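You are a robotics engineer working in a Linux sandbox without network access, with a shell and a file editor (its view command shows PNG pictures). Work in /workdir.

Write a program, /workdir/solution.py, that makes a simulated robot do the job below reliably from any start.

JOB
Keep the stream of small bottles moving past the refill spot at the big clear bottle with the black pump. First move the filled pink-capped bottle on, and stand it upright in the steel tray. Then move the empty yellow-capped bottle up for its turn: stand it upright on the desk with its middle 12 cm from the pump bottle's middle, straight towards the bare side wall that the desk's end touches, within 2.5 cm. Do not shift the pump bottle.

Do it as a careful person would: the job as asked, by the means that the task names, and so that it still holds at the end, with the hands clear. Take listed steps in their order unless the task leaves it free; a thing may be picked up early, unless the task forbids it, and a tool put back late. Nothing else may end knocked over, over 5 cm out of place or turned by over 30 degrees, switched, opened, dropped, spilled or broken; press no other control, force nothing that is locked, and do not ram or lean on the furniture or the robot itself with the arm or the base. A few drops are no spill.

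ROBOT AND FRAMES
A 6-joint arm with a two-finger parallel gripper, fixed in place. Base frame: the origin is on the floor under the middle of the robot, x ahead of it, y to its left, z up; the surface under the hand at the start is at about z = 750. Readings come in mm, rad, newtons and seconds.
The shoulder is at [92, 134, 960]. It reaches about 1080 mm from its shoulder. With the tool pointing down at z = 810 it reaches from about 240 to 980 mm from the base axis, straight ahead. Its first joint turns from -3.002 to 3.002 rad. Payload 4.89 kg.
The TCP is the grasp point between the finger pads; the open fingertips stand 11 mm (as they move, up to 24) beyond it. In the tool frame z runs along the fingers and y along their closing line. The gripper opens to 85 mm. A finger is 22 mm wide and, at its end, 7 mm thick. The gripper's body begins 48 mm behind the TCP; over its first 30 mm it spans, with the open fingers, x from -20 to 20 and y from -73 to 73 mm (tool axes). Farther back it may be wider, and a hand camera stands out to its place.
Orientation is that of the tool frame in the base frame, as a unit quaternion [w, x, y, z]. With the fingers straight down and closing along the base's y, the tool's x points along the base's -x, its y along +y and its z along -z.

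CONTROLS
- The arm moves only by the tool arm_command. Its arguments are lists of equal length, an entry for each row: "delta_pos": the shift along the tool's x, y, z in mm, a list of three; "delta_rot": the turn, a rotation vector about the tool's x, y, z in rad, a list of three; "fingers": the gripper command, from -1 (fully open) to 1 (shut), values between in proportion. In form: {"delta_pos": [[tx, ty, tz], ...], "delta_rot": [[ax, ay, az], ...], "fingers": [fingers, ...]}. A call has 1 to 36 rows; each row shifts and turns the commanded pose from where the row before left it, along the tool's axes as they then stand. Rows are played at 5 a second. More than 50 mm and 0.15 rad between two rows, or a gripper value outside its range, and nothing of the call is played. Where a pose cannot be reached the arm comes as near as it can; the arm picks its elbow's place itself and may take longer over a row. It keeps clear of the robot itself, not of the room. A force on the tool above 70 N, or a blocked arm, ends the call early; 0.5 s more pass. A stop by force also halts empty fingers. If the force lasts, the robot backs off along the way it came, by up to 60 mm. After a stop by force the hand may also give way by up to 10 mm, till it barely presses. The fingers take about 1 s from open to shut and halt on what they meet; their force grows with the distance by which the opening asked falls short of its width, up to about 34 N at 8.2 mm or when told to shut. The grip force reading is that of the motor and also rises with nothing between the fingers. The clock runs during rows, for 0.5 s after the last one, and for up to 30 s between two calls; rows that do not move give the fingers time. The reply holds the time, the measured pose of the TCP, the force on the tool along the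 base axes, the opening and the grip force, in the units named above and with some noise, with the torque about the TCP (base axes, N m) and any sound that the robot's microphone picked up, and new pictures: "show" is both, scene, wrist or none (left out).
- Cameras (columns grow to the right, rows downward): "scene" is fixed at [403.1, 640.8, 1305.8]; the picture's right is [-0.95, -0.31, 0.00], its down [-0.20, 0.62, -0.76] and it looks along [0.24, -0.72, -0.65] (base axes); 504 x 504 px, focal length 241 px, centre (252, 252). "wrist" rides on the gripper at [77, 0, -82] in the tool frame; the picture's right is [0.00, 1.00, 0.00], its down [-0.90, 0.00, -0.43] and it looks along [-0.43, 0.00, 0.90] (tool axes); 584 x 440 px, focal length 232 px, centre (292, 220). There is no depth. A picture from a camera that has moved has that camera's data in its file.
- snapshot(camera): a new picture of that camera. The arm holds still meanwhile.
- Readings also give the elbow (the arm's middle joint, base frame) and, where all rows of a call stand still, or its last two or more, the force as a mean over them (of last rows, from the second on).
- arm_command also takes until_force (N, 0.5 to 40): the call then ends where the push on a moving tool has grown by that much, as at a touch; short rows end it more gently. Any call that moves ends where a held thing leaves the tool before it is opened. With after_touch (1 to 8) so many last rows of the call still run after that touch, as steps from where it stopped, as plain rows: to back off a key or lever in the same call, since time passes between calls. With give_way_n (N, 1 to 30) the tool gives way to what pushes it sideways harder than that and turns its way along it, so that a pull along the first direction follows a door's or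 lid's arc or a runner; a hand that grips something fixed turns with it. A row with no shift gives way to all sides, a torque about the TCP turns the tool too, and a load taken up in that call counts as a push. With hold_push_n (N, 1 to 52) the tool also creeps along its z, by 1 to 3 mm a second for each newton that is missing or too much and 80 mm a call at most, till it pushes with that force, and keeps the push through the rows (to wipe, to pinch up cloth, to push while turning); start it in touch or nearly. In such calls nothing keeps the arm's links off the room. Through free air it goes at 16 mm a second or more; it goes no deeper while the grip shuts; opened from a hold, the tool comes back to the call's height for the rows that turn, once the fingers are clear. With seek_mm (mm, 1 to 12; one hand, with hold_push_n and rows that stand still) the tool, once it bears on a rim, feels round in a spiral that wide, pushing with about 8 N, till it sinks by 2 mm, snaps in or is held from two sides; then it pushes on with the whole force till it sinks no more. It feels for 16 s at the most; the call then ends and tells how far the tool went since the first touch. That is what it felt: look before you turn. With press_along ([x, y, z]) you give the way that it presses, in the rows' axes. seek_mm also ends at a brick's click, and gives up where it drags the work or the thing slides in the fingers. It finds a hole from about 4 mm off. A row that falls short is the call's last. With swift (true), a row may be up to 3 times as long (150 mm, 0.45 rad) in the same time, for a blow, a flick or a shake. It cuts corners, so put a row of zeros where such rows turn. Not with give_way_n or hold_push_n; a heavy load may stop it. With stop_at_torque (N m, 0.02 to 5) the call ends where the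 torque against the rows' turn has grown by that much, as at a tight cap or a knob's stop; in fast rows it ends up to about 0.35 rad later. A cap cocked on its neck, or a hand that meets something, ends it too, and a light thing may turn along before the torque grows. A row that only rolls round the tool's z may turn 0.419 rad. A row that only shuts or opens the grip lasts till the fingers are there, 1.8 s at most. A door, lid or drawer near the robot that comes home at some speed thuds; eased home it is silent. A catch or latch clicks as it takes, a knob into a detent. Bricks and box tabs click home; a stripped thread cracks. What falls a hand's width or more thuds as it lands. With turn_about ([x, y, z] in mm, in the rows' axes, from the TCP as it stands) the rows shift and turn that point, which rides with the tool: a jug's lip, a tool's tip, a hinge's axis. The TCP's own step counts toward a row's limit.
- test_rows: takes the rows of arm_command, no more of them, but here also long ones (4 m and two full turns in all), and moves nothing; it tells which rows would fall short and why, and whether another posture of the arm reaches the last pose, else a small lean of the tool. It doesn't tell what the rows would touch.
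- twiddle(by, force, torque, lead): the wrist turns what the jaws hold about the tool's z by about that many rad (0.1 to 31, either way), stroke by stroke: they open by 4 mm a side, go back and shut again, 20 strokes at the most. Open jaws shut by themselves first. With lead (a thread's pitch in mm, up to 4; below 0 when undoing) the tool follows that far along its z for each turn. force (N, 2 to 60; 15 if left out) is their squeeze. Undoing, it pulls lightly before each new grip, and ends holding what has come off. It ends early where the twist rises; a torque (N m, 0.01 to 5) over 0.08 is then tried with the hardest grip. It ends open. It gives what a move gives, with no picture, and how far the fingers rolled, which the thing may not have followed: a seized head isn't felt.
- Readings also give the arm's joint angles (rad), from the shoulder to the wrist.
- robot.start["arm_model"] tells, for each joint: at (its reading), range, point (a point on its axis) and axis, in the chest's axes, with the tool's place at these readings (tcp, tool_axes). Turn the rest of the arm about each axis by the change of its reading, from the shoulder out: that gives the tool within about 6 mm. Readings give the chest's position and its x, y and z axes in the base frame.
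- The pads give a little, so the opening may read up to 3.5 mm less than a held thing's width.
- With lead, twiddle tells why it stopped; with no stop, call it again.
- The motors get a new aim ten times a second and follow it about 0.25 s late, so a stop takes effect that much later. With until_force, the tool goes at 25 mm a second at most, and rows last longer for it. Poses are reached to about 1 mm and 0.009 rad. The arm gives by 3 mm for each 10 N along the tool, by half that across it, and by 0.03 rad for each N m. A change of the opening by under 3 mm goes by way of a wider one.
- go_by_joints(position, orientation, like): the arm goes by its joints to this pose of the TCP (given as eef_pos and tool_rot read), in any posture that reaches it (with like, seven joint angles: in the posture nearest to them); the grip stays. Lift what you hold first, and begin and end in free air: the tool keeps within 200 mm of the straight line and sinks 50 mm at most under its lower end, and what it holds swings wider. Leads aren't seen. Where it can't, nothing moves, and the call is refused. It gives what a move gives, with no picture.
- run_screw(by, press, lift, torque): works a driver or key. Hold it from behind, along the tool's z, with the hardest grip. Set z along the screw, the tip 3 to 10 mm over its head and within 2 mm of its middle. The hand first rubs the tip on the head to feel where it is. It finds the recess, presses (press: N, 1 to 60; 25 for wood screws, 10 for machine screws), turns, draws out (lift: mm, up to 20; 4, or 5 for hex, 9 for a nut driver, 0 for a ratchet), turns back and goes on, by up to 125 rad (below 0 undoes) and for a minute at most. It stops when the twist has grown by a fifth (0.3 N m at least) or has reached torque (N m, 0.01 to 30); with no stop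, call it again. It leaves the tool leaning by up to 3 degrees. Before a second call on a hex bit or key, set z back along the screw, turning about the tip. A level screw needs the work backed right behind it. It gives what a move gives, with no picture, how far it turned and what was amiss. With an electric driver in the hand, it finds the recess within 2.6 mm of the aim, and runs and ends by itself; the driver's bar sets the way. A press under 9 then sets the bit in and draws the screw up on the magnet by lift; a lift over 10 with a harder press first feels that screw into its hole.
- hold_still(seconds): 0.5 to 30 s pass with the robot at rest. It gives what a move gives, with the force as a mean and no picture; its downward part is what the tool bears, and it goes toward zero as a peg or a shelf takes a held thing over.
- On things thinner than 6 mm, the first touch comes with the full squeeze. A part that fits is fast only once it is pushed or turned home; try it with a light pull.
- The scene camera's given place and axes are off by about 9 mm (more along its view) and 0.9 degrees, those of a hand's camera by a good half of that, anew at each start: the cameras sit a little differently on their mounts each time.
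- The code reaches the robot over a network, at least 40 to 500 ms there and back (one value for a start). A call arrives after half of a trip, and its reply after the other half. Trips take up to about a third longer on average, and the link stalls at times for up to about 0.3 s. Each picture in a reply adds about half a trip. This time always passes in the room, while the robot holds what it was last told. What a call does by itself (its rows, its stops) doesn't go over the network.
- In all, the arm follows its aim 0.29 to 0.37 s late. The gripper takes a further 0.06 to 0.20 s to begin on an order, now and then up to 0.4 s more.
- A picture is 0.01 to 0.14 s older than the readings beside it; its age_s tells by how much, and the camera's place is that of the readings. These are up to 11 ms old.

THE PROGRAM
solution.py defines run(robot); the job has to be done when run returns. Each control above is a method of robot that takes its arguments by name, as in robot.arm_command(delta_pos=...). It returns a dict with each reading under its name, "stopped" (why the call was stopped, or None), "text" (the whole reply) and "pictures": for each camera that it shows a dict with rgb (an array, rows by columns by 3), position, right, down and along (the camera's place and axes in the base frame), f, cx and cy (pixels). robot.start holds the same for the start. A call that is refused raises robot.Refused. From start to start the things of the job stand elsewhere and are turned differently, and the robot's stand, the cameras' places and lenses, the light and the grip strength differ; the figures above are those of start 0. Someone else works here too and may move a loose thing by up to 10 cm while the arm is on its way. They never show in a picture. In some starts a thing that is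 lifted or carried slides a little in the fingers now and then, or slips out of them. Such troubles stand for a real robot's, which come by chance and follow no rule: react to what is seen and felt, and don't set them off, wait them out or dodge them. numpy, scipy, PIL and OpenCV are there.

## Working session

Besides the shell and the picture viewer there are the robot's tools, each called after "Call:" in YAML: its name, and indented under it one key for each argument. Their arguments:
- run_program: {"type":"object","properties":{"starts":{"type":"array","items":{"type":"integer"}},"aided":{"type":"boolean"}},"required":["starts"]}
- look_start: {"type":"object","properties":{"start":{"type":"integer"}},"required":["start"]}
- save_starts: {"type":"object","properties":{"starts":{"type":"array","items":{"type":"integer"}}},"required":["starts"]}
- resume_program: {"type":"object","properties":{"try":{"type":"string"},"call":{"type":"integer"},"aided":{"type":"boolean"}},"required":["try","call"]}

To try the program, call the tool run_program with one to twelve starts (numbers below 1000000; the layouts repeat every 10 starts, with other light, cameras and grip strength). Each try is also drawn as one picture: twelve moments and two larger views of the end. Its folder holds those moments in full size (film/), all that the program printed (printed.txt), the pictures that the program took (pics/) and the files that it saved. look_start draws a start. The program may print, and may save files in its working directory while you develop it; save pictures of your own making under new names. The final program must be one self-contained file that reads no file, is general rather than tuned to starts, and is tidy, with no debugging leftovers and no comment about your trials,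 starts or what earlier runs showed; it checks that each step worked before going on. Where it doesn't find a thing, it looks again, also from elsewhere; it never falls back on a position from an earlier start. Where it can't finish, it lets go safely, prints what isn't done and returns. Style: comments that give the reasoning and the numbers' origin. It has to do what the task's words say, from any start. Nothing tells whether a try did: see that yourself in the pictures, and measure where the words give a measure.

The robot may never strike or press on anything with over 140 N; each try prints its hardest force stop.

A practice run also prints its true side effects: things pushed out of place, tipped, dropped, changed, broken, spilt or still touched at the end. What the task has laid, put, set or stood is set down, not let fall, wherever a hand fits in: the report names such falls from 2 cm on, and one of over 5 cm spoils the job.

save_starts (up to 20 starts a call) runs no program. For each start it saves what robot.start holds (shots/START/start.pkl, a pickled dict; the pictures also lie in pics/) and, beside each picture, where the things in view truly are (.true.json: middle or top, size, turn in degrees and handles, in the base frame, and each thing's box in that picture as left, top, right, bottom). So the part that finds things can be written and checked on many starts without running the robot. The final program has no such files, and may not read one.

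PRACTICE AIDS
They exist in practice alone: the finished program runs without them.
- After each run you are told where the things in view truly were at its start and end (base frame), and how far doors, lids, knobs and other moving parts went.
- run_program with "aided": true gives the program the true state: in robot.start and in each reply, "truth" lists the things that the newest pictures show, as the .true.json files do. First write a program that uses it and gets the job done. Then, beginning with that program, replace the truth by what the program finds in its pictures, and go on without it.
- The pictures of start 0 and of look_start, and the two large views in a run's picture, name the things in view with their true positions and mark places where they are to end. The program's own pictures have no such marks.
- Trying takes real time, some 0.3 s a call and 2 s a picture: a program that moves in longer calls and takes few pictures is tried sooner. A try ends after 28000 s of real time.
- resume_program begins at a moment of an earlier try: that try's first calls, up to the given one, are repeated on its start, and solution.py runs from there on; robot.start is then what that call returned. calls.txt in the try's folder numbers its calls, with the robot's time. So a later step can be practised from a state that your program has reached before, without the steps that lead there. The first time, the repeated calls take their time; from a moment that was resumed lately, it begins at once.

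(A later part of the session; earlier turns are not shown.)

```bash
cd /workdir && wc -l core.py && sed -n 1,420p core.py
```

```text
1010 core.py
"""Stand the pink-capped bottle in the steel tray, then the yellow-capped one beside the pump bottle.

For each bottle the robot measures where it is and where it belongs, moves it, and measures both again.
It repeats this until the bottle is seen standing in place, which also makes up for a slip, a fall or
a thing moved by someone else. Everything is found with the wrist camera.

Lengths are in mm and angles in degrees, in the base frame. A pose is [x, y, z, heading, tilt]: the TCP,
the direction that the hand faces, and how far the fingers lean that way from straight down. The closing
line is thus always level, as it has to be to grip a bottle on a desk.
"""
from dataclasses import dataclass
from itertools import combinations, product

import cv2
import numpy as np
from scipy.optimize import least_squares
from scipy.spatial.transform import Rotation

# Given by the task and the robot's description.
DESK = 750.0
GOAL_DISTANCE = 120.0
FULL_OPENING = 85.0
CAMERA_IN_TOOL = np.array([77.0, 0.0, -82.0])
ARM_ROOT = np.array([60.0, 0.0, 960.0])  # the first joint's axis, at shoulder height
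REACH_LOW, REACH_HIGH = np.array([470.0, -700.0]), np.array([1130.0, 660.0])  # the desk within reach

# The things' own sizes, as their pictures give them.
TRAY_SIZE = np.array([270.0, 170.0])  # over the rim
TRAY_CORNER = 20.0                    # the radius of its corners
TRAY_SLOPE = 15.0                     # the width of its sloping sides
TRAY_RIM, TRAY_FLOOR = 18.0, 3.0      # heights over the desk
PUMP_RADIUS, PUMP_HEIGHT = 45.0, 255.0  # a cylinder round the 82 x 43 bottle and its pump

FALLEN_GRIP_HEIGHT = 28.0  # as low as can be: the closing fingertips reach 25 below the TCP
TRIES = 8                  # per bottle: a fall takes up to three, so there is room for several mishaps
UP = np.array([0.0, 0.0, 1.0])


@dataclass
class Bottle:
    colour: str
    diameter: float
    height: float      # to the top of the lid
    cap_height: float  # to the middle of the cap, which is 23 wide and 26 tall
    lift: float        # how high its foot is carried: low, so that a slip is only a short fall
    cap: np.ndarray = None   # where the cap's middle was last seen
    home: np.ndarray = None  # and where first, which is a place on the desk

    @property
    def name(self):
        return f"{self.colour}-capped bottle"

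    @property
    def grip_height(self):
        return self.height - 43  # the palm is 48 behind the TCP: the pads are on the body, the lid is free

    @property
    def standing(self):
        return self.cap[2] > DESK + self.cap_height - 22  # fallen, even across the tray's rim, it is lower

    @property
    def opening(self):
        return self.diameter + 38  # a standing bottle tips at a touch, so it gets 19 a side


class Retry(Exception):
    """A step did not work out; look again and start it over."""


class GiveUp(Exception):
    """The job cannot be finished."""


# ---------------------------------------------------------------- geometry

def unit(v):
    return v / np.linalg.norm(v, axis=-1, keepdims=True)


def level(heading):
    angle = np.radians(heading)
    return np.stack([np.cos(angle), np.sin(angle), np.zeros_like(angle)], -1)


def bearing(v):
    return np.degrees(np.arctan2(v[1], v[0]))


def wrapped(angle):
    return (angle + 180) % 360 - 180


def apart(a, b):
    return np.linalg.norm(a[:2] - b[:2])


def tool_axes(heading, tilt):
    return Rotation.from_euler("ZY", np.stack([heading, 180.0 - tilt], -1), degrees=True).as_matrix()


def pose_at(point, heading, tilt):
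    return np.r_[point, heading, tilt].astype(float)


def shifted(pose, up=0.0, back=0.0, short=0.0):
    """The pose raised, drawn back along the fingers, or moved level against its heading."""
    return pose + np.r_[up * UP - back * tool_axes(*pose[3:])[:, 2] - short * level(pose[3]), 0, 0]


def before(grip):
    """Where the way in to a grip begins: the hand is still higher than any cap, and the bottle in view."""
    return shifted(grip, up=40, back=70)


def camera_pose(pose):
    """The pose that puts the camera, instead of the TCP, at this pose's point."""
    return pose - np.r_[tool_axes(*pose[3:]) @ CAMERA_IN_TOOL, 0, 0]


def steps(route, stride):
    """Poses along a route, at most `stride` mm and 7.5 degrees apart (a row may turn 8.6)."""
    poses = []
    for a, b in zip(route, route[1:]):
        count = max(np.linalg.norm(b[:3] - a[:3]) / stride, np.linalg.norm(b[3:] - a[3:]) / 7.5, 1)
        poses.extend(np.linspace(a, b, int(np.ceil(count)) + 1)[1:])
    return np.array(poses)


def grid(low, high, z, step):
    x, y = np.meshgrid(np.arange(low[0], high[0], step), np.arange(low[1], high[1], step), indexing="ij")
    return np.dstack([x, y, np.full(x.shape, z)])


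def grid_around(point, reach, z, step):
    return grid(point - reach, point + reach, z, step)


# ---------------------------------------------------------------- seeing

class View:
    """A wrist picture, read at points in space.

    `mount` is the camera's unknown shift and turn on the hand. All views share that one array, so each
    of them gains from a later calibration.
    """

    def __init__(self, picture, opening, mount):
        self.mount = mount
        self.given_place = np.array(picture["position"], float)
        self.given_axes = np.column_stack([picture[k] for k in ("right", "down", "along")])
        self.f = picture["f"]
        self.centre = np.array([picture["cx"], picture["cy"]]) - 0.5

        rgb = cv2.GaussianBlur(picture["rgb"].astype(np.float32) / 255, (0, 0), 0.7)
        red, green, blue = cv2.split(rgb)
        _, redness, yellowness = cv2.split(cv2.cvtColor(rgb, cv2.COLOR_RGB2Lab))
        # Layers are only ever compared between neighbouring spots, which cancels light and colour cast.
        layers = {
            "pink": redness - 0.2 * yellowness,  # both less what the orange-brown wood has of them
            "yellow": yellowness - 0.5 * redness,
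            "dark": -np.log(rgb.max(axis=2) + 0.05),
            "white": np.log(rgb.min(axis=2) + 0.05),
            "wood": (red + green - 2 * blue) / (red + green + 2 * blue + 0.08),  # wood over 0.2, steel 0
        }
        # The fingers fill the picture from row 252 on: open, but for a gap between them; shut, but for
        # a wedge on either side.
        rows, columns = np.indices(red.shape)
        aside = np.abs(columns - picture["cx"])
        between = (aside < 50) & (rows < 330)
        beside = (aside > 75) & (rows < np.maximum(300, 210 + 0.65 * aside))
        free = (rows < 252) | (between if opening > 60 else beside)
        self.layers = {k: np.where(free, v, np.nan).astype(np.float32) for k, v in layers.items()}

    def camera(self, mount=None):
        mount = self.mount if mount is None else mount
        return (self.given_place + self.given_axes @ mount[:3],
                self.given_axes @ Rotation.from_rotvec(mount[3:]).as_matrix())

    def project(self, points, mount=None):
        place, axes = self.camera(mount)
        local = (points - place) @ axes
        return self.centre + self.f * local[..., :2] / np.maximum(local[..., 2:], 1.0)

    def ray(self, pixel):
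        place, axes = self.camera()
        return place, unit(axes @ np.r_[(pixel - self.centre) / self.f, 1.0])

    def sample(self, layer, points):
        """The layer's values at a 2-D array of points; NaN where the picture does not show them."""
        return cv2.remap(self.layers[layer], self.project(points).astype(np.float32), None,
                         cv2.INTER_LINEAR, borderMode=cv2.BORDER_CONSTANT, borderValue=np.nan)

    def across(self, points):
        """The level and the rising direction at right angles to the line of sight."""
        sight = unit(points - self.camera()[0])
        side = unit(np.cross(sight, UP))
        return side, np.cross(side, sight)


def mean_seen(values, least=1):
    """Mean over views, of those that show the spot; fewer than `least` of them weaken it."""
    values = np.array(values)
    return np.nansum(values, axis=0) / np.maximum(np.isfinite(values).sum(axis=0), least)


def peak(points, score):
    index = np.unravel_index(score.argmax(), score.shape)
    return points[index], score[index]


def find_cap(view, colour, points, least=12.0):
    """The pixel of the cap's middle, searched for on a grid of points, or None.

    A cap is a 23 mm spot of its colour with less of it all round, which wood grain, curtain and
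    reflections are not. It stands out by 20 to 40 Lab units, they by under 10.
    """
    side, rise = view.across(points)

    def ring(width, height, count):
        return np.array([view.sample(colour, points + width * np.cos(a) * side + height * np.sin(a) * rise)
                         for a in np.arange(count) * 2 * np.pi / count])

    inner, outer = ring(6, 7, 6), np.sort(ring(18, 23, 12), axis=0)
    contrast = (inner.mean(axis=0) + inner.min(axis=0)) / 2 - outer[-3:].mean(axis=0)
    point, score = peak(points, np.nan_to_num(contrast))
    if score < least:
        return None

    # The middle of its outline, in a patch seen square on at 0.5 mm a pixel. Closing fills highlights,
    # and opening by 10 mm takes off the lid's hinge.
    side, rise = view.across(point)
    a, b = np.meshgrid(*[np.arange(-26, 26.1, 0.5)] * 2)
    points = point + a[..., None] * side + b[..., None] * rise
    patch, radius = view.sample(colour, points), np.hypot(a / 19, b / 23)
    own = np.nanmedian(patch[radius < 0.4])
    around = np.nanpercentile(patch[(radius > 0.95) & (radius < 1.15)], 75)
    outline = ((patch > around + 0.4 * (own - around)) & (radius < 1.1)).astype(np.uint8)
    outline = cv2.morphologyEx(outline, cv2.MORPH_CLOSE, np.ones((5, 5), np.uint8))
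    outline = cv2.morphologyEx(outline, cv2.MORPH_OPEN, cv2.getStructuringElement(cv2.MORPH_ELLIPSE, (21, 21)))
    return view.project(points[outline > 0].mean(axis=0)) if outline.any() else None


def triangulate(sightings):
    """The point nearest to the rays of (view, pixel) pairs, and the widest miss."""
    rays = [view.ray(pixel) for view, pixel in sightings]
    across = [np.eye(3) - np.outer(direction, direction) for _, direction in rays]
    point = np.linalg.solve(sum(across), sum(m @ place for m, (place, _) in zip(across, rays)))
    return point, max(np.linalg.norm(np.cross(point - place, direction)) for place, direction in rays)


class Calibration:
    """Learns the camera's mount from standing caps, each seen from several sides at its known height."""

    SPREAD = np.array([4.0, 4.0, 6.0, 0.007, 0.007, 0.007])  # the mount's stated error, mm and rad
    PIXEL_ERROR = 0.6   # of a cap's middle
    HEIGHT_ERROR = 2.0  # the bottle may stand on the tray's floor

    def __init__(self):
        self.mount = np.zeros(6)
        self.caps = []

    def add(self, sightings, guess, z):
        """Takes in one more cap and returns its place."""
        self.caps.append((sightings, np.r_[guess[:2], z]))

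        def misfit(unknowns):
            mount, places = unknowns[:6], unknowns[6:].reshape(-1, 3)
            errors = [mount / self.SPREAD]
            for place, (seen, start) in zip(places, self.caps):
                errors.append([(place[2] - start[2]) / self.HEIGHT_ERROR])
                errors.extend((view.project(place, mount) - pixel) / self.PIXEL_ERROR for view, pixel in seen)
            return np.concatenate(errors)

        first = np.concatenate([self.mount] + [start for _, start in self.caps])
        solved = least_squares(misfit, first, loss="soft_l1", x_scale="jac").x
        self.mount[:] = solved[:6]
        return solved[-3:]


def find_body(views, bottle):
    """The heading from foot to cap of a fallen bottle: the one that puts an edge along both its sides."""
    headings = np.arange(-180, 180, 2.0)
    axis = level(headings)[:, None]
    spine = bottle.cap - np.linspace(22, bottle.cap_height - 5, 24)[:, None] * axis  # shoulder to foot

    def fit(view, shift):
        out = unit(np.cross(axis, spine - view.camera()[0]))

        def edge(side):
            inner, outer = (view.sample("white", spine + (shift + side * (bottle.diameter / 2 + d)) * out)
                            for d in (-2.5, 2.5))
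            # Clipped, a single highlight cannot pass for a whole side.
            return np.abs(np.nan_to_num(np.clip(inner - outer, -0.4, 0.4)).mean(axis=1))

        return np.sqrt(edge(-1) * edge(1))

    shifts = range(-3, 4)  # the cap's place is good to about 3 mm
    return headings[sum(np.max([fit(view, shift) for shift in shifts], axis=0) for view in views).argmax()]


def upright_contrast(view, layer, feet, side, inside, outside):
    """How well an upright, symmetric pattern fits at each foot point.

    `inside` and `outside` list (distance along `side`, height) spots where the layer is to be high and
    low. The worse half of each counts, so a part of the pattern alone does not pass.
    """
    def worse_half(spots, sign):
        spots = {(mirror * s, h) for s, h in spots for mirror in (-1, 1)}
        values = np.sort([sign * view.sample(layer, feet + s * side + h * UP) for s, h in spots], axis=0)
        return np.where(np.isnan(values[-1]), np.nan, values[:(len(spots) + 1) // 2].mean(axis=0))

    return worse_half(inside, 1) + worse_half(outside, -1)


def find_pump(views, feet):
    """The pump bottle's foot point and a score, from the black pump on its axis.

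    The pump's collar is 29 wide and 190 to 215 over the desk, with a thin stem over it and the head at
    247. The white label below it, from 55 to 130, trebles the score: dark folds in the curtain have none.
    The bottle scores from 0.4 (far and blurred) to 4, anything else under 0.1.
    """
    def contrast(layer, inside, outside):
        return mean_seen([upright_contrast(v, layer, feet, v.across(feet)[0], inside, outside) for v in views], 2)

    pump = contrast("dark", [(9, 196), (9, 210), (0, 203), (0, 220), (0, 231), (5, 247)],
                    [(21, 197), (21, 211), (15, 231), (0, 264), (0, 180)])
    # Spread out, the label's score does not pull the peak towards the bottle's front.
    label = cv2.dilate(contrast("white", [(4, 80), (4, 110)], [(14, 160), (14, 25)]), np.ones((15, 15), np.uint8))
    return peak(feet, cv2.GaussianBlur(pump * (1 + 2 * np.clip(label / 0.3, 0, 1)), (0, 0), 1))


def label_contrast(view, foot, facing):
    """How well the label's lower end shows on a pump bottle near this foot point: about 1 if it is there.

    The label is 76 wide, begins 55 over the desk, and is 21 before the bottle's axis.
    """
    feet = grid_around(foot + 21 * level(facing), 9, DESK, 3)
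    paper, beside = [(29, 65), (15, 65), (0, 65)], [(49, 65), (25, 45), (12, 45)]
    return np.nan_to_num(upright_contrast(view, "white", feet, level(facing + 90), paper, beside)).max()


def find_tray(views, low, high, yaws, step):
    """The tray's middle, its yaw and a score (0 to 1): the rectangle with wood outside and none inside.

    What the steel mirrors changes from view to view, but it is never the wood's colour. Glare on the
    desk isn't either, but that moves with the view and has no four straight sides.
    """
    pad = int(176 / step)  # half the tray's diagonal, and a 16 mm band along its sides
    points = grid(low - pad * step, high + pad * step, DESK + TRAY_RIM, step)
    maps = np.array([np.clip(view.sample("wood", points) / 0.2, 0, 1) for view in views])
    wood, seen = np.nansum(maps, axis=0), np.isfinite(maps).sum(axis=0).astype(np.float32)
    offsets = grid([-pad * step] * 2, [(pad + 0.5) * step] * 2, 0.0, step)
    inner = np.s_[pad:-pad, pad:-pad]

    def share_of_wood(band):
        kernel = (band / band.sum()).astype(np.float32)
        cover = cv2.filter2D(seen, -1, kernel)[inner]
        return cv2.filter2D(wood, -1, kernel)[inner] / np.where(cover > 0.25, cover, np.nan)

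    fits = []
    for yaw in yaws:
        local = offsets @ level(yaw), offsets @ level(yaw + 90)
        sides = []
        for axis in (0, 1):
            straight = np.abs(local[1 - axis]) < TRAY_SIZE[1 - axis] / 2 - TRAY_CORNER
            for sign in (-1, 1):
                beyond = sign * local[axis] - TRAY_SIZE[axis] / 2
                sides.append(share_of_wood(straight & (np.abs(beyond - 8) <= 8))
                             - share_of_wood(straight & (np.abs(beyond + 8) <= 8)))
        # Averaging roots favours four fair sides over one strong edge; two sides alone give 0.25 at most.
        middle, score = peak(points[inner], np.sqrt(np.maximum(np.nan_to_num(sides), 0)).mean(axis=0) ** 2)
        fits.append((middle, yaw, score))
    return max(fits, key=lambda fit: fit[2])


def find_wall(views):
    """The direction to the side wall, its distance from the base and a score (0 to 1).

    It is the long straight line on the robot's right where the wood ends and the blue-grey wall begins.
    """
    outward, along = np.meshgrid(np.arange(250, 900, 2.0), np.arange(-230, 231, 8.0), indexing="ij")
    middle = np.array([850.0, 0.0, DESK])  # 230 either way from here is clear of desk edge and curtain
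    fits = []
    for heading in np.arange(-120, -60, 0.5):
        normal = level(heading)
        points = middle + outward[..., None] * normal + along[..., None] * level(heading + 90)
        wood = np.array([view.sample("wood", points) for view in views])
        drop = mean_seen(np.clip(wood[:, :-4] - wood[:, 4:], -0.2, 0.2) / 0.2).mean(axis=1)
        point, score = peak(points[2:-2, 0], drop)
        fits.append((normal, normal @ point, score))
    return max(fits, key=lambda fit: fit[2])


# ---------------------------------------------------------------- keeping clear

def arm_balls(poses, opening):
    """Balls that cover hand and arm at each pose: middles, radii, and by how much each pose is out of reach.

    The hand's sizes are those of the robot's description, the links' those of robot.start["arm_model"].
    """
    finger = opening / 2 + 4
    hand = [(0, sign * y, z, r) for sign in (-1, 1)
            for y, z, r in ((finger, 8, 11), (finger + 2, -14, 12), (finger + 10, -36, 14), (54, -62, 20))]
    hand += [(0, 0, -88, 40), (0, 0, -135, 42), (0, 0, -190, 45), (0, 0, -242, 60),
             (*CAMERA_IN_TOOL, 22), (52, 0, -108, 20)]
    hand = np.array(hand, float)
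    axes = tool_axes(poses[:, 3], poses[:, 4])
    middles = poses[:, None, :3] + hand[:, :3] @ axes.transpose(0, 2, 1)

    # The last two joints' axes meet 242 behind the TCP and 134 left of the plane that the arm swings in.
    wrist = poses[:, :3] - 242 * axes[:, :, 2]
    x, y, _ = (wrist - ARM_ROOT).T
    swing = np.degrees(np.arctan2(y, x) - np.arcsin(134 / np.maximum(np.hypot(x, y), 134)))
    left = level(swing + 90)
    wrist_link = wrist - 100 * unit(np.cross(axes[:, :, 2], left))
    forearm_end = wrist_link - 127 * left
    # Upper arm and forearm add up to 817; folded closer than 200 the hand gets in the arm's way.
    # The last joint stops at 175 degrees either way.
    span = np.linalg.norm(forearm_end - ARM_ROOT, axis=1)
    excess = np.max([span - 808, 200 - span, np.abs(poses[:, 3] - swing) - 171], axis=0).clip(0)
```

```bash
cd /workdir && sed -n 420,760p core.py
```

```text
    excess = np.max([span - 808, 200 - span, np.abs(poses[:, 3] - swing) - 171], axis=0).clip(0)
    middles = np.concatenate([middles, wrist_link[:, None], forearm_end[:, None]], axis=1)
    return middles, np.r_[hand[:, 3], 55, 62], excess


class Room:
    """What is known to stand about, and what it costs to come near it."""

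    MARGIN = 35.0  # well over the error of any place
    BLOCKED = 1e5

    def __init__(self, bottles):
        self.bottles = bottles
        self.wall_normal = self.wall_distance = None
        self.pump = self.label_facing = None
        self.tray = self.tray_yaw = None

    def in_tray(self, points):
        """How far inside the tray's outline points are (negative: outside)."""
        local = (points - self.tray) @ np.column_stack([level(self.tray_yaw), level(self.tray_yaw + 90)])
        beyond = np.abs(local) - (TRAY_SIZE / 2 - TRAY_CORNER)  # past the centres of the corners' arcs
        return TRAY_CORNER - np.linalg.norm(beyond.clip(0), axis=-1) - np.minimum(beyond.max(axis=-1), 0)

    def over(self, place, height):
        """The point at a height over the desk, or over the tray's floor, at a place."""
        return np.r_[place[:2], DESK + (TRAY_FLOOR if self.in_tray(place[:3]) > 0 else 0) + height]

    def is_desk(self, place, known):
        """Whether there is free desk at a place: no nearer to its front edge than a known place on it,
        and not beyond the tray, where other things stand."""
        inward = np.cross(UP, self.wall_normal)
        return (place - known) @ inward >= 0 and (place - self.tray) @ self.wall_normal >= 0

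    def on_rim(self, bottle, point, to_cap):
        """Whether a fallen bottle, gripped at this point, lies across the tray's rim, and so not level."""
        along = np.linspace(0, bottle.height, 10) - bottle.grip_height
        inside = self.in_tray(point + along[:, None] * level(to_cap))
        return inside.max() > -3 and inside.min() < TRAY_SLOPE

    def distance_to_things(self, points, ignore=None):
        # Upright cylinders (middle, radius, top). A fallen bottle may point anywhere from its cap.
        posts = [(b.cap, b.diameter / 2, DESK + b.height) if b.standing else (b.cap, b.height, DESK + b.diameter)
                 for b in self.bottles if b.cap is not None and b is not ignore]
        if self.pump is not None:
            posts.append((self.pump, PUMP_RADIUS, DESK + PUMP_HEIGHT))
        distance = np.full(points.shape[:-1], np.inf)
        for middle, radius, top in posts:
            beside = np.linalg.norm(points[..., :2] - middle[:2], axis=-1) - radius
            above = points[..., 2] - top
            distance = np.minimum(distance, np.where(above > 0, np.hypot(beside.clip(0), above), beside))
        if self.wall_normal is not None:
            distance = np.minimum(distance, self.wall_distance - points @ self.wall_normal)
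        return distance

    def cost(self, route, opening=FULL_OPENING, ignore=None, held=False):
        """The squared depth by which the arm enters the margin round things; BLOCKED or more if it can't pass.

        `ignore` is the bottle being worked on, and `held` says that it hangs from the hand.
        """
        poses = steps(route, 25) if len(route) > 1 else np.array(route)
        middles, radii, excess = arm_balls(poses, opening)
        gap = self.distance_to_things(middles, ignore) - radii
        ground = np.full(gap.shape, DESK)
        if self.tray is not None:
            inside = self.in_tray(middles)
            ground += np.where(inside > TRAY_SLOPE + radii, TRAY_FLOOR, np.where(inside > -radii, TRAY_RIM, 0))
        # Heights are known better than places, so half the margin will do over desk and tray.
        gap = np.minimum(gap, 2 * (middles[..., 2] - radii - ground))
        if held:
            foot = poses[:, None, :3] - (ignore.grip_height - ignore.diameter / 2) * UP
            gap = np.hstack([gap, self.distance_to_things(foot, ignore) - ignore.diameter / 2])
        costs = ((self.MARGIN - gap).clip(0) ** 2).sum(axis=1)
        fault = (-gap.min(axis=1)).clip(0) + excess
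        costs += np.where(fault > 0, self.BLOCKED * (1 + fault), 0)
        return costs.max() + costs.mean()

    def hidden(self, target, camera):
        """Whether the pump bottle stands between the camera and another thing."""
        if self.pump is None or apart(target, self.pump) < PUMP_RADIUS:
            return False
        return any(apart(p, self.pump) < PUMP_RADIUS + 15 and p[2] < DESK + PUMP_HEIGHT
                   for p in np.linspace(target, camera, 12))


def best(options):
    """The cheapest of (cost, plan) pairs."""
    return min(options, key=lambda option: option[0])


def cheapest(options, what):
    """The plan of the cheapest pair, provided that it can be carried out."""
    cost, plan = best([(Room.BLOCKED, None), *options])
    if cost >= Room.BLOCKED:
        raise Retry(f"no clear way to {what}")
    return plan


# ---------------------------------------------------------------- moving

class Arm:
    def __init__(self, robot, mount):
        self.robot, self.mount = robot, mount
        self.reply = robot.start
        self.heading = 0.0  # as last commanded: the reading cannot tell +190 from -170
        self.fingers = -1.0

    @property
    def axes(self):
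        w, x, y, z = self.reply["tool_rot"]
        return Rotation.from_quat([x, y, z, w]).as_matrix()

    @property
    def pose(self):
        axes = self.axes
        heading = self.heading + wrapped(bearing(axes[:, 1]) - 90 - self.heading)
        tilt = np.degrees(np.arctan2(axes[:, 2] @ level(heading), -axes[2, 2]))
        return pose_at(self.reply["eef_pos"], heading, tilt)

    @property
    def width(self):
        return self.reply["width"]

    def move(self, route, stride=40, **options):
        """Follows the route at `stride` mm a row. Returns False if the robot stopped or fell short."""
        poses = steps([self.pose] + list(route), stride)
        for first in range(0, len(poses), 35):  # a call takes 36 rows; the last one lets the arm settle
            part = poses[first:first + 35]
            place, axes = self.pose[:3], self.axes
            shifts, turns = [], []
            for pose in part:
                new_axes = tool_axes(*pose[3:])
                shifts.append((axes.T @ (pose[:3] - place)).tolist())
                turns.append(Rotation.from_matrix(axes.T @ new_axes).as_rotvec().tolist())
                place, axes = pose[:3], new_axes
            self.reply = self.robot.arm_command(
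                delta_pos=shifts + [[0, 0, 0]], delta_rot=turns + [[0, 0, 0]],
                fingers=[self.fingers] * (len(part) + 1), **options)
            # Wherever the hand stopped, it is within half a turn of the heading half way.
            self.heading = part[len(part) // 2, 3]
            self.heading = self.pose[3]
            if self.reply["stopped"] or np.linalg.norm(self.pose[:3] - place) > 15:
                return False
        return True

    def open_to(self, opening):
        self.fingers = float(1 - 2 * min(opening, FULL_OPENING) / FULL_OPENING)
        self.reply = self.robot.arm_command(delta_pos=[[0, 0, 0]], delta_rot=[[0, 0, 0]], fingers=[self.fingers])

    def look(self):
        return View(self.robot.snapshot(camera="wrist")["pictures"]["wrist"], self.width, self.mount)


# ---------------------------------------------------------------- the job

class Job:
    # Camera poses for overviews: high over the desk's front, where all that is within reach, up to the
    # pump's head, lies clear of the fingers. The second set looks from nearer, the third at the near corners.
    OVERVIEWS = np.array([
        [(400, 300, 1220, -20, 44), (370, 0, 1220, 0, 42), (400, -220, 1220, -10, 40)],
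        [(540, -220, 1180, 15, 44), (520, 60, 1170, -15, 46), (540, 330, 1180, -5, 44)],
        [(470, 200, 1180, 20, 15), (450, -150, 1180, -35, 15), (620, -100, 1250, -10, 25)],
    ], float)

    def __init__(self, robot):
        # Either bottle may slide down in the fingers by 20 or so, and the pink one has to clear the rim too.
        self.pink = Bottle("pink", diameter=28, height=90, cap_height=76, lift=38)
        self.yellow = Bottle("yellow", diameter=35, height=103, cap_height=89, lift=25)
        self.room = Room([self.pink, self.yellow])
        self.calibration = Calibration()
        self.arm = Arm(robot, self.calibration.mount)
        self.surveyed = False
        self.held = None
        self.undone = {self.pink.name, self.yellow.name}

    # ------------------------------------------------------------ getting about and looking

    def travel(self, goal):
        """Takes the empty hand to a pose: straight, or round or over what is in the way."""
        start = self.arm.pose
        routes = [[goal]]
        for z in (max(start[2], goal[2]), DESK + 200, DESK + PUMP_HEIGHT + 80):  # level, over caps, over all
            high = [shifted(pose, up=max(z - pose[2], 0)) for pose in (start, goal)]
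            drawn_in = [pose * [0.8, 0.8, 1, 1, 1] for pose in high]  # far out, the arm cannot rise much
            routes += [high + [goal], drawn_in + [goal], [np.mean(drawn_in, axis=0), goal],
                       [shifted(start, back=80), high[1], goal]]
        # A detour has to buy clearance. If the hand starts too near a thing, this takes the best way out.
        _, route = best((self.room.cost([start] + r) + 40 * len(steps([start] + r, 40)), r) for r in routes)
        if not self.arm.move(route):
            raise Retry("the arm was stopped on its way")

    def look_from(self, pose):
        self.travel(pose)
        return self.arm.look()

    def look_twice(self, target, stands, spread):
        """Two views of a point, from headings `spread` apart and with room for the arm.

        `stands` lists (distance, slant of the line of sight from the vertical), the best first. The camera
        looks 25 further out than the fingers; tilting them 18 less than that line keeps the point off them.
        """
        def options(turn):
            heading = bearing(target) + turn
            for rank, (distance, slant) in enumerate(stands):
                place = target - distance * tool_axes(heading, slant)[:, 2]
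                pose = camera_pose(pose_at(place, heading, slant - 18))
                drawback = 100 * rank + 2000 * self.room.hidden(target, place) + 0.05 * turn ** 2
                yield self.room.cost([pose]) + drawback, pose

        at = {turn: best(options(turn)) for turn in range(-100, 101, 10)}
        # Far out or by the wall the arm cannot get that far round. Views 30 apart still give the depth.
        poses = cheapest([(at[a][0] + at[b][0] + 100 * (spread - (b - a)), [at[a][1], at[b][1]])
                          for a, b in combinations(at, 2) if 30 <= b - a <= spread], "look closely")
        poses.sort(key=lambda pose: np.linalg.norm(pose - self.arm.pose))
        return [self.look_from(pose) for pose in poses]

    def fix_cap(self, bottle, views, points):
        """Places the cap from the views. Returns how many of them agree on that place."""
        sightings = [(view, find_cap(view, bottle.colour, points)) for view in reversed(views)]  # newest first
        sightings = [(view, pixel) for view, pixel in sightings if pixel is not None]
        for count in range(len(sightings), 1, -1):
            for some in combinations(sightings, count):
                point, miss = triangulate(some)
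                # 12 mm is what the mount's error can make; more means that it was moved between the views.
                if miss < 12 and DESK - 10 < point[2] < DESK + bottle.cap_height + 22:
                    bottle.cap = point
                    if bottle.standing:
                        bottle.cap = self.calibration.add(some, point, DESK + bottle.cap_height)
                    return count
        if not sightings:
            return 0
        # The newest view alone still tells where to look next.
        view, pixel = sightings[0]
        place, direction = view.ray(pixel)
        bottle.cap = place + direction * (DESK + bottle.cap_height - place[2]) / direction[2]
        return 1

    def survey(self, *wanted, first=0):
        """Finds the wanted bottles, the tray, the pump bottle and the wall afresh, from ever other places.

        Each least score is about half of what the thing gives in a poor, blurred picture.
        """
        room = self.room
        missing = {"side wall", "pump bottle", "tray"} | {bottle.name for bottle in wanted}
        views = []
        for overview in np.roll(self.OVERVIEWS, -first, axis=0):
            new = [self.look_from(camera_pose(pose)) for pose in overview]
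            views += new
            for bottle in room.bottles:
                if self.fix_cap(bottle, new, grid(REACH_LOW, REACH_HIGH, DESK + bottle.cap_height, 5)):
                    missing.discard(bottle.name)
            normal, distance, score = find_wall(views)
            if score > 0.3:
                room.wall_normal, room.wall_distance = normal, distance
                missing.discard("side wall")
            pump, score = find_pump(new, grid(REACH_LOW, REACH_HIGH, DESK, 4))
            if score > 0.2:
                room.pump = pump
                missing.discard("pump bottle")
            tray, yaw, score = find_tray(views, REACH_LOW, REACH_HIGH, range(-90, 90, 6), 8)
            if score > 0.2:
                room.tray, room.tray_yaw = tray, yaw
                missing.discard("tray")
            if not missing:
                self.surveyed = True
                return
        raise GiveUp("could not find the " + " or the ".join(sorted(missing)))

    def locate(self, bottle):
        """Measures the bottle's place from close by, but not so close as to shade it. Returns the views."""
        for attempt in range(6):
            if bottle.cap is None or attempt in (2, 4):
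                self.survey(bottle, first=attempt // 2)
            near, wide = [(230, 25), (260, 36)], [(340, 30), (380, 40), (420, 55)]
            views = self.look_twice(bottle.cap, wide if attempt % 2 else near + wide, spread=80)
            # The search covers a move by someone else (100) and the roll after a fall.
            if self.fix_cap(bottle, views, grid_around(bottle.cap, 200, DESK + 65, 2.5)) > 1:
                return views
        raise GiveUp(f"could not make out where the {bottle.name} is")

    def update_tray(self, views):
        """Fits the tray again, as far off as someone may have moved it. Returns False if it does not show."""
        room = self.room
        yaws = room.tray_yaw + np.arange(-30, 31, 3)
        tray, yaw, score = find_tray(views, room.tray - 130, room.tray + 130, yaws, 4)
        if score > 0.15:
            room.tray, room.tray_yaw = tray, yaw
        return score > 0.15

    def measure_tray(self):
        """Returns the pink bottle's spot: the tray's middle."""
        for attempt in range(3):
            if attempt:
                self.survey(first=attempt - 1)
            if self.update_tray(self.look_twice(self.room.tray, [(400, 35), (450, 45)], spread=40)):
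                return self.room.tray
        raise GiveUp("lost sight of the tray")

    def measure_pump(self):
        """Returns the yellow bottle's spot, between pump bottle and wall."""
        room = self.room
        for attempt in range(3):
            if attempt:
                self.survey(first=attempt - 1)
            # Seen nearly level, the black pump stands against the curtain or wall, not the dark wood.
            views = self.look_twice(room.pump + 225 * UP, [(300, 68), (360, 64)], spread=50)
            pump, score = find_pump(views, grid_around(room.pump, 150, DESK, 2))
            if score > 0.6:
                room.pump = pump
                # The label is all that the camera can see of this bottle while the hand carries another.
                score, facing = max((sum(label_contrast(view, pump, facing) for view in views), facing)
                                    for facing in range(110, 251, 4))
                room.label_facing = facing if score > 0.5 else None
                return pump + GOAL_DISTANCE * room.wall_normal
        raise GiveUp("lost sight of the pump bottle")

    # ------------------------------------------------------------ choosing grips

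    def upright_grip(self, bottle, place, tilt):
        """The best (cost, pose) for a bottle standing at a place: facing away from the robot if there is room."""
        point = self.room.over(place, bottle.grip_height)
        poses = {turn: pose_at(point, bearing(point) + turn, tilt) for turn in range(-80, 81, 5)}
        return best((self.room.cost([before(pose), pose], bottle.opening, bottle) + 0.1 * turn ** 2, pose)
                    for turn, pose in poses.items())

    def fallen_grip(self, bottle, point, headings, tilts, loosely=True):
        """The best (cost, (pose, opening)) across a fallen bottle.

        To reach it, or to get a finger past the tray's rim, the hand may be loosely set, up to 30 degrees
        askew or 7 aside: the closing pads turn and roll the bottle into line.
        """
        offsets = product(range(-30, 31, 10), (-7, 0, 7)) if loosely else [(0, 0)]
        options = []
        for heading, tilt, (askew, aside) in product(headings, tilts, offsets):
            turn = wrapped(heading + askew - bearing(point))
            pose = pose_at(point + aside * level(heading + askew + 90), bearing(point) + turn, tilt)
            opening = bottle.diameter + 16 + 1.1 * abs(askew)  # 8 a side, and what it takes up askew
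            drawback = 5 * askew ** 2 + 10 * aside ** 2 + 10 * abs(tilt) + abs(turn)
            options.append((self.room.cost([before(pose), pose], opening, bottle) + drawback, (pose, opening)))
        return best(options)

    def take_standing(self, bottle, spot, check):
```

```bash
cd /workdir && sed -n 760,1020p core.py
```

```text
    def take_standing(self, bottle, spot, check):
        """Picks the bottle up. Returns the pose at which to put it on the spot.

        Both poses share a tilt, so the bottle stays upright. About 40 degrees gives the reach that the far
        part of the desk needs, and keeps the hand's body back from wall and pump bottle.
        """
        options = []
        for tilt in (40, 33, 48):
            (pick_cost, pick), (put_cost, put) = (self.upright_grip(bottle, p, tilt) for p in (bottle.cap, spot))
            options.append((pick_cost + put_cost + 100 * abs(tilt - 40), (pick, put)))
        pick, put = cheapest(options, "move it")
        self.pick_up(bottle, pick, bottle.opening, check)
        self.carry(bottle, [shifted(pick, up=bottle.lift)])
        return put

    def take_fallen(self, bottle, views, spot, check):
        """Picks a fallen bottle up and turns it upright. Returns the pose at which to put it on the spot.

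        Gripped from the cap's side at a tilt of -42, a quarter turn stands it up at a tilt of 48, the most
        at which the camera stays well off the desk.
        """
        room = self.room
        to_cap = find_body(views, bottle)
        point = room.over(bottle.cap - (bottle.cap_height - bottle.grip_height) * level(to_cap), FALLEN_GRIP_HEIGHT)
        cost, (pick, opening) = self.fallen_grip(bottle, point, [to_cap], [-42])
        if cost >= Room.BLOCKED or room.on_rim(bottle, point, to_cap):
            self.lay_anew(bottle, point, to_cap, spot, check)
            raise Retry("had to be laid anew before it can be stood up")

        # The hand rises as the foot swings down. Half way it points straight down, and then reaches less
        # far, so it may come nearer meanwhile; that also takes it away from the pump bottle.
        lifted = shifted(pick, up=30)
        high = room.over(point, bottle.grip_height + bottle.lift)
        options = []
        for reach, turn in product((np.inf, 800, 720), range(-80, 81, 20)):
            nearer = min(1, reach / np.hypot(*point[:2]))
            end = pose_at(high * [nearer, nearer, 1], bearing(point) + turn, 48)
            cost = room.cost([lifted, end], bottle.diameter, bottle, held=True)
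            options.append((cost + 0.1 * turn ** 2 + 3 * apart(end, point), end))
        upright = cheapest(options, "stand it up")
        put = cheapest([self.upright_grip(bottle, spot, 48)], "move it")
        self.pick_up(bottle, pick, opening, check)
        self.carry(bottle, [lifted, upright])
        # The bottle's axis, which lay under the TCP, now stands that far ahead of it.
        return shifted(put, short=FALLEN_GRIP_HEIGHT - bottle.diameter / 2)

    def lay_anew(self, bottle, point, to_cap, spot, check):
        """Lays a fallen bottle level, at the nearest place where the hand can get to its cap's side."""
        room = self.room
        # Across the tray's rim, or right beside it, the fingertips have to stop just over it.
        for z in (point[2], DESK + TRAY_RIM + FALLEN_GRIP_HEIGHT - 3):
            grip = self.fallen_grip(bottle, np.r_[point[:2], z], [to_cap, to_cap + 180], [0, 20, 40])
            if grip[0] < Room.BLOCKED:
                break
        pick, opening = cheapest([grip], "reach it where it lies")

        lifted = shifted(pick, up=30)
        cap_side = 180 * round((to_cap - pick[3]) / 180)  # once gripped, it is in line with the hand
        around = [p for p in grid_around(point, 250, DESK, 62.5).reshape(-1, 3) if room.is_desk(p, bottle.home)]
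        options = []
        for place in [point, spot, *around]:
            place = room.over(place, FALLEN_GRIP_HEIGHT)
            there = np.r_[place[:2], lifted[2:]]
            way_cost = room.cost([lifted, there], ignore=bottle) + 3 * apart(place, point)
            for heading in bearing(place) + np.arange(-180, 181, 20):
                if way_cost < Room.BLOCKED and not room.on_rim(bottle, place, heading + cap_side):
                    turned = pose_at(there[:3], heading, pick[4])
                    later, _ = self.fallen_grip(bottle, place, [heading + cap_side], [-42], loosely=False)
                    # If no place will do, it at least comes nearer, where the hand can turn more freely.
                    later = min(later, Room.BLOCKED / 2 + 10 * np.hypot(*place[:2]))
                    cost = way_cost + room.cost([there, turned], ignore=bottle) + later
                    options.append((cost, [lifted, there, turned]))
        route = cheapest(options, "lay it anew")
        self.pick_up(bottle, pick, opening, check)
        self.carry(bottle, route)
        self.set_down(bottle, FALLEN_GRIP_HEIGHT)

    # ------------------------------------------------------------ handling

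    def cap_stayed(self, bottle):
        """A last look before gripping. The hand shades the cap's side, so it is fainter and seems higher."""
        view = self.arm.look()
        pixel = find_cap(view, bottle.colour, grid_around(bottle.cap, 40, bottle.cap[2], 2), least=6)
        if pixel is None:
            return False
        mm_per_pixel = np.linalg.norm(bottle.cap - view.camera()[0]) / view.f
        sideways, upward = np.abs(pixel - view.project(bottle.cap)) * mm_per_pixel
        return sideways < 5 and upward < 10

    def holds(self, bottle):
        return -4.5 < self.arm.width - bottle.diameter < 2.5  # the pads give by up to 3.5

    def pick_up(self, bottle, pose, opening, check):
        arm = self.arm
        self.travel(before(pose))
        if check and not self.cap_stayed(bottle):
            raise Retry("it is not where it was")
        arm.open_to(opening)
        if not arm.move([shifted(pose, back=45), pose], stride=20):
            self.let_go(bottle)
            raise Retry("the hand met something on its way in")
        arm.open_to(0)
        if not self.holds(bottle):
            self.let_go(bottle)
            raise Retry("the fingers did not close on its body")
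        self.held = bottle

    def carry(self, bottle, route):
        """Moves the held bottle, gently. If it slips, leaves it on the desk there to be picked up anew."""
        arm = self.arm
        if arm.move(route, stride=20) and self.holds(bottle):
            return
        if arm.width > 10:  # still held, if only by its neck or cap
            self.set_down(bottle)
            raise Retry("it slid in the fingers, or was stopped on its way")
        # Rise over its height before opening: it may be standing right beside the fingers.
        self.held, bottle.cap = None, self.room.over(arm.pose, bottle.cap_height)
        arm.move([shifted(arm.pose, up=90)], stride=20)
        raise Retry("it slipped out of the fingers")

    def carry_to(self, bottle, goal):
        """Carries the bottle level to a pose, round what is in the way, or as a last resort over it."""
        start = self.arm.pose
        routes = [(0, [goal]), (Room.BLOCKED / 5, [shifted(start, up=100), shifted(goal, up=100), goal])]
        # Detours keep as far from the desk's front edge as the ends do, so a slip never ends on the floor.
        inward = np.cross(UP, self.room.wall_normal)
        sideways = level(bearing(goal - start) + 90)
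        for offset in (-200, -130, -70, 70, 130, 200):
            middle = (start + goal) / 2 + np.r_[offset * sideways, 0, 0]
            if middle[:3] @ inward > min(start[:3] @ inward, goal[:3] @ inward):
                routes.append((3 * abs(offset), [middle, goal]))
        cost, route = best((extra + self.room.cost([start] + r, bottle.diameter, bottle, held=True), r)
                           for extra, r in routes)
        if cost >= Room.BLOCKED:
            self.set_down(bottle)
            raise Retry("no clear way to carry it")
        self.carry(bottle, route)

    def set_down(self, bottle, grip_height=None):
        """Lowers the bottle until it bears on what is under it, wherever it has slid to, and lets go."""
        arm = self.arm
        expected = self.room.over(arm.pose, grip_height or bottle.grip_height)[2]
        for _ in range(4):
            start = arm.pose
            # 3 N is clear of the reading's noise, and too little to push the bottle through the pads.
            arm.move([shifted(start, up=expected - 12 - start[2])], stride=4, until_force=3)
            # A touch well over the expected height counts only if a second try gets no lower.
            if arm.pose[2] < expected + 4 or start[2] - arm.pose[2] < 2:
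                break
        bottle.cap = self.room.over(arm.pose, bottle.cap_height)
        self.let_go(bottle)

    def let_go(self, bottle):
        # Opened only part of the way and drawn back along the fingers, the hand stays slim.
        arm = self.arm
        arm.open_to(max(bottle.diameter + 22, arm.width))
        self.held = None
        arm.move([shifted(arm.pose, back=90)], stride=20)

    # ------------------------------------------------------------ the two steps

    def pink_is_placed(self, _spot):
        return self.room.in_tray(self.pink.cap) > TRAY_SLOPE + self.pink.diameter  # well on the flat floor

    def yellow_is_placed(self, spot):
        return apart(self.yellow.cap, spot) < 12  # half of what is allowed

    def bring_pink(self, put):
        """Stops where the whole tray is in view, to check that it is still there, and follows it if not."""
        over = shifted(put, up=self.pink.lift - TRAY_FLOOR)
        self.carry_to(self.pink, shifted(over, short=110))
        self.update_tray([self.arm.look()])
        if self.room.in_tray(over[:3]) < 60:  # the fingers need that much room from the rim
            over[:2] = self.room.tray[:2]
        self.carry_to(self.pink, over)

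    def bring_yellow(self, put):
        """Stops short of the spot to check that the pump bottle has not been moved into the way."""
        room = self.room
        over = shifted(put, up=self.yellow.lift)
        along_wall = bearing(room.wall_normal) + 90
        # Turned 10 degrees to the wall, the camera sees the label beside the fingers.
        self.carry_to(self.yellow, pose_at(over[:3] - 120 * level(along_wall), along_wall - 10, over[4]))
        if room.label_facing is not None and label_contrast(self.arm.look(), room.pump, room.label_facing) < 0.2:
            self.set_down(self.yellow)
            raise Retry("the pump bottle is not where it was")
        self.carry_to(self.yellow, over)

    def place(self, bottle, measure_spot, is_placed, bring):
        """Works on a bottle until it is seen standing at its spot."""
        last_seen = None
        for tries_left in range(TRIES, -1, -1):
            try:
                self.arm.open_to(FULL_OPENING)
                if not self.surveyed:
                    self.survey(bottle)
                spot = measure_spot()
                views = self.locate(bottle)
                if bottle.home is None:
                    bottle.home = bottle.cap
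                if bottle.standing and is_placed(spot):
                    self.undone.discard(bottle.name)
                    return
                self.undone.add(bottle.name)
                if not tries_left:
                    break
                # Seen at the same place twice running, it needs no last look, which shade may have spoilt.
                check = last_seen is None or apart(last_seen, bottle.cap) > 4
                last_seen = bottle.cap
                bring(self.take_standing(bottle, spot, check) if bottle.standing
                      else self.take_fallen(bottle, views, spot, check))
                self.set_down(bottle)
            except Retry as reason:
                print(f"{bottle.name}: {reason}")
        raise GiveUp(f"the {bottle.name} is not seen in place after {TRIES} tries")

    def place_both(self):
        self.place(self.pink, self.measure_tray, self.pink_is_placed, self.bring_pink)
        self.place(self.yellow, self.measure_pump, self.yellow_is_placed, self.bring_yellow)

    def all_stayed(self):
        """A last overview, which also takes the hand well clear. Its places are good to about 12 mm."""
        def places():
            return np.array([self.pink.cap, self.yellow.cap, self.room.tray, self.room.pump])

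        earlier = places()
        self.survey(self.pink, self.yellow)
        return np.linalg.norm(places() - earlier, axis=1).max() < 18

    def leave(self):
        """Puts down what is held, and takes the hand clear of everything."""
        if self.held:
            self.set_down(self.held)
        self.travel(camera_pose(self.OVERVIEWS[0, 1]))


def run(robot):
    job = Job(robot)
    try:
        job.place_both()
        if not job.all_stayed():
            job.place_both()
            job.leave()
        print("Both bottles stand in their places.")
    except (GiveUp, Retry, robot.Refused) as reason:
        print(f"Stopped: {reason}.")
        print("Not done:", ", ".join(f"placing the {name}" for name in sorted(job.undone)) or "the last check")
        try:
            job.leave()
        except (Retry, robot.Refused) as reason:
            print(f"The hand could not be taken clear: {reason}.")
```

```bash
cd /workdir && cp core.py core_v5.py && cat dev_drop_rim.py && cat dev_drop_far2.py && cat dev_spy.py | head -60 && cat dev_cover.py | head -80
```

```text
# ---- practice only: lose the bottle at a random place of the carry
_MODE = 'topple'
_rng = None
_lost = set()
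_carry = Job.carry
def _carry_with_loss(self, bottle, route):
    global _rng
    arm = self.arm
    if _rng is None: _rng = np.random.default_rng(int(abs(arm.robot.start['eef_pos'][1]) * 10))
    poses = steps([arm.pose] + list(route), 20)
    if bottle.colour == 'pink' and bottle.colour not in _lost and len(poses) > 3:
        _lost.add(bottle.colour)
        inside = self.room.in_tray(poses[:, :3]); k = 1 + int(np.abs(inside - _rng.uniform(-30, 25)).argmin())
        arm.move(list(poses[:k]), stride=20)
        if _MODE == 'topple':
            p = arm.pose
            q = p + [0, 0, -8, _rng.uniform(-25, 35), _rng.choice([-35, 0, 20])]
            arm.move([q], stride=20)
        arm.open_to(70)
        print('DEV lost', bottle.colour, arm.pose)
        arm.move([shifted(arm.pose, back=60)], stride=40)
        arm.open_to(0)
        return _carry(self, bottle, [arm.pose])
    if len(poses) > 3: _n[bottle.colour] = 1
    return _carry(self, bottle, route)
_n = {}
Job.carry = _carry_with_loss

Job.all_stayed = lambda self: True
Job.place_both = lambda self: self.place(self.pink, self.measure_tray, self.pink_is_placed, self.bring_pink)


# ---- practice only: lose the bottle at a random place of the carry
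_MODE = 'topple'
_rng = None
_lost = set()
_carry = Job.carry
def _carry_with_loss(self, bottle, route):
    global _rng
    arm = self.arm
    if _rng is None: _rng = np.random.default_rng(int(abs(arm.robot.start['eef_pos'][1]) * 10))
    poses = steps([arm.pose] + list(route), 20)
    if bottle.colour not in _lost and len(poses) > 3 and (_rng.random() < .25 or _n.get(bottle.colour)):
        _lost.add(bottle.colour)
        k = len(poses) - int(_rng.integers(0, 3))
        arm.move(list(poses[:k]), stride=20)
        if _MODE == 'topple':
            p = arm.pose
            q = p + [0, 0, -8, _rng.uniform(-25, 35), -45]
            arm.move([q], stride=20)
        arm.open_to(70)
        print('DEV lost', bottle.colour, arm.pose)
        arm.move([shifted(arm.pose, back=60)], stride=40)
        arm.open_to(0)
        return _carry(self, bottle, [arm.pose])
    if len(poses) > 3: _n[bottle.colour] = 1
    return _carry(self, bottle, route)
_n = {}
Job.carry = _carry_with_loss


# ---- practice only: log what the steps found
def _spy(owner, name, show):
    f = getattr(owner, name) if owner else globals()[name]
    def g(*a, **k):
        r = f(*a, **k); print(name, show(r, *a)); return r
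    setattr(owner, name, g) if owner else globals().__setitem__(name, g)
_spy(None, 'find_pump', lambda r, *a: (r[0], round(float(r[1]), 2)))
_spy(None, 'find_tray', lambda r, *a: (r[0], int(r[1]), round(float(r[2]), 2)))
_spy(None, 'find_wall', lambda r, *a: (round(float(bearing(r[0])), 1), round(float(r[2]), 2)))
_spy(None, 'find_body', lambda r, *a: r)
_spy(Job, 'fix_cap', lambda r, s, b, *a: (b.colour, r, b.cap))
_spy(Job, 'cap_stayed', lambda r, *a: r)
_spy(Job, 'all_stayed', lambda r, *a: r)
_spy(Job, 'pick_up', lambda r, s, b, p, *a: (p, a[0], s.arm.width))
import numpy as np, sys, importlib, collections
core=importlib.import_module(sys.argv[1]); globals().update({k:v for k,v in vars(core).items() if not k.startswith('__')})
np.set_printoptions(precision=0,suppress=True,linewidth=200)
LAY=[([858,-277],[600,-497],600),([886,-96],[697,-203],600),([908,22],[688,-88],550),([940,-46],[653,-80],550),([858,-259],[584,-384],600),
     ([972,-46],[743,-220],550),([908,-79],[699,-253],650),([958,-270],[696,-291],600),([858,-86],[663,-371],550),([990,-146],[778,-419],650)]
class FakeArm:
    def __init__(s): s.pose=np.array([560,18,1017,0,0.]); s.width=85
    def move(s,route,stride=40,**o): s.pose=np.array(route[-1]); return True
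    def open_to(s,w): s.width=w
    def look(s): return None
class J(Job):
    def __init__(s,pump,yellow,wall):
        class R: start=None
        super().__init__(R); s.arm=FakeArm(); pump=np.array(pump,float)
        r=s.room; r.pump=np.r_[pump,750.]; r.tray=np.r_[pump+[-58,396],768.]; r.tray_yaw=0; r.wall_normal=np.array([0,-1,0.]); r.wall_distance=wall-50
        s.pink.cap=s.pink.home=np.r_[pump+[-158,166],826.]; s.yellow.cap=s.yellow.home=np.r_[yellow,839.]
    def pick_up(s,b,pose,*a):
        s.arm.pose=pose; s.side=180*round((s.to_cap-pose[3])/180); s.picks.append(pose)
    def holds(s,b): return True
    def set_down(s,b,h=None):
        p=s.arm.pose; s.to_cap=p[3]+s.side; b.cap=np.r_[p[:2],750+b.diameter/2]+(b.cap_height-b.grip_height)*level(s.to_cap)
rng=np.random.default_rng(0); res=collections.Counter(); n=0
while n<int(sys.argv[2]):
    k=rng.integers(10); j=J(*LAY[k]); r=j.room; pink=rng.random()<.5
    b=j.pink if pink else j.yellow; spot=r.tray if pink else r.pump+120*r.wall_normal
    if not pink: j.pink.cap=np.r_[r.tray[:2],829.]
    t=min(1,rng.uniform(0,1.3)); foot=b.home*(1-t)+spot*t+np.r_[rng.normal(0,15,2),0]; j.to_cap=rng.uniform(-180,180)
    b.cap=np.r_[foot[:2],750+b.diameter/2]+(b.cap_height+10)*level(j.to_cap); cap0=b.cap.copy(); d0=j.to_cap
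    if min(apart(b.cap,r.pump),apart(b.cap-40*level(d0),r.pump))<55: continue
    n+=1; j.picks=[]; core.find_body=lambda v,b: j.to_cap; out='loop'
    for i in range(4):
        try: j.look_twice(b.cap,[(230,25),(260,36),(340,30),(380,40),(420,55)],80); j.take_fallen(b,None,spot,False); out='ok%d'%i; break
        except Retry as e:
            if not str(e).startswith('had'): out=str(e); break
    res[b.colour,out]+=1
    if not out.startswith('ok') and len(sys.argv)>3: print(k,b.colour,cap0,round(d0),'r %.0f rel %.0f'%(np.hypot(*cap0[:2]),(d0-bearing(cap0)+180)%360-180),'pump %.0f'%apart(cap0,r.pump),'tray %.0f'%r.in_tray(cap0),out,*j.picks)
for k in sorted(res): print(k,res[k])
```

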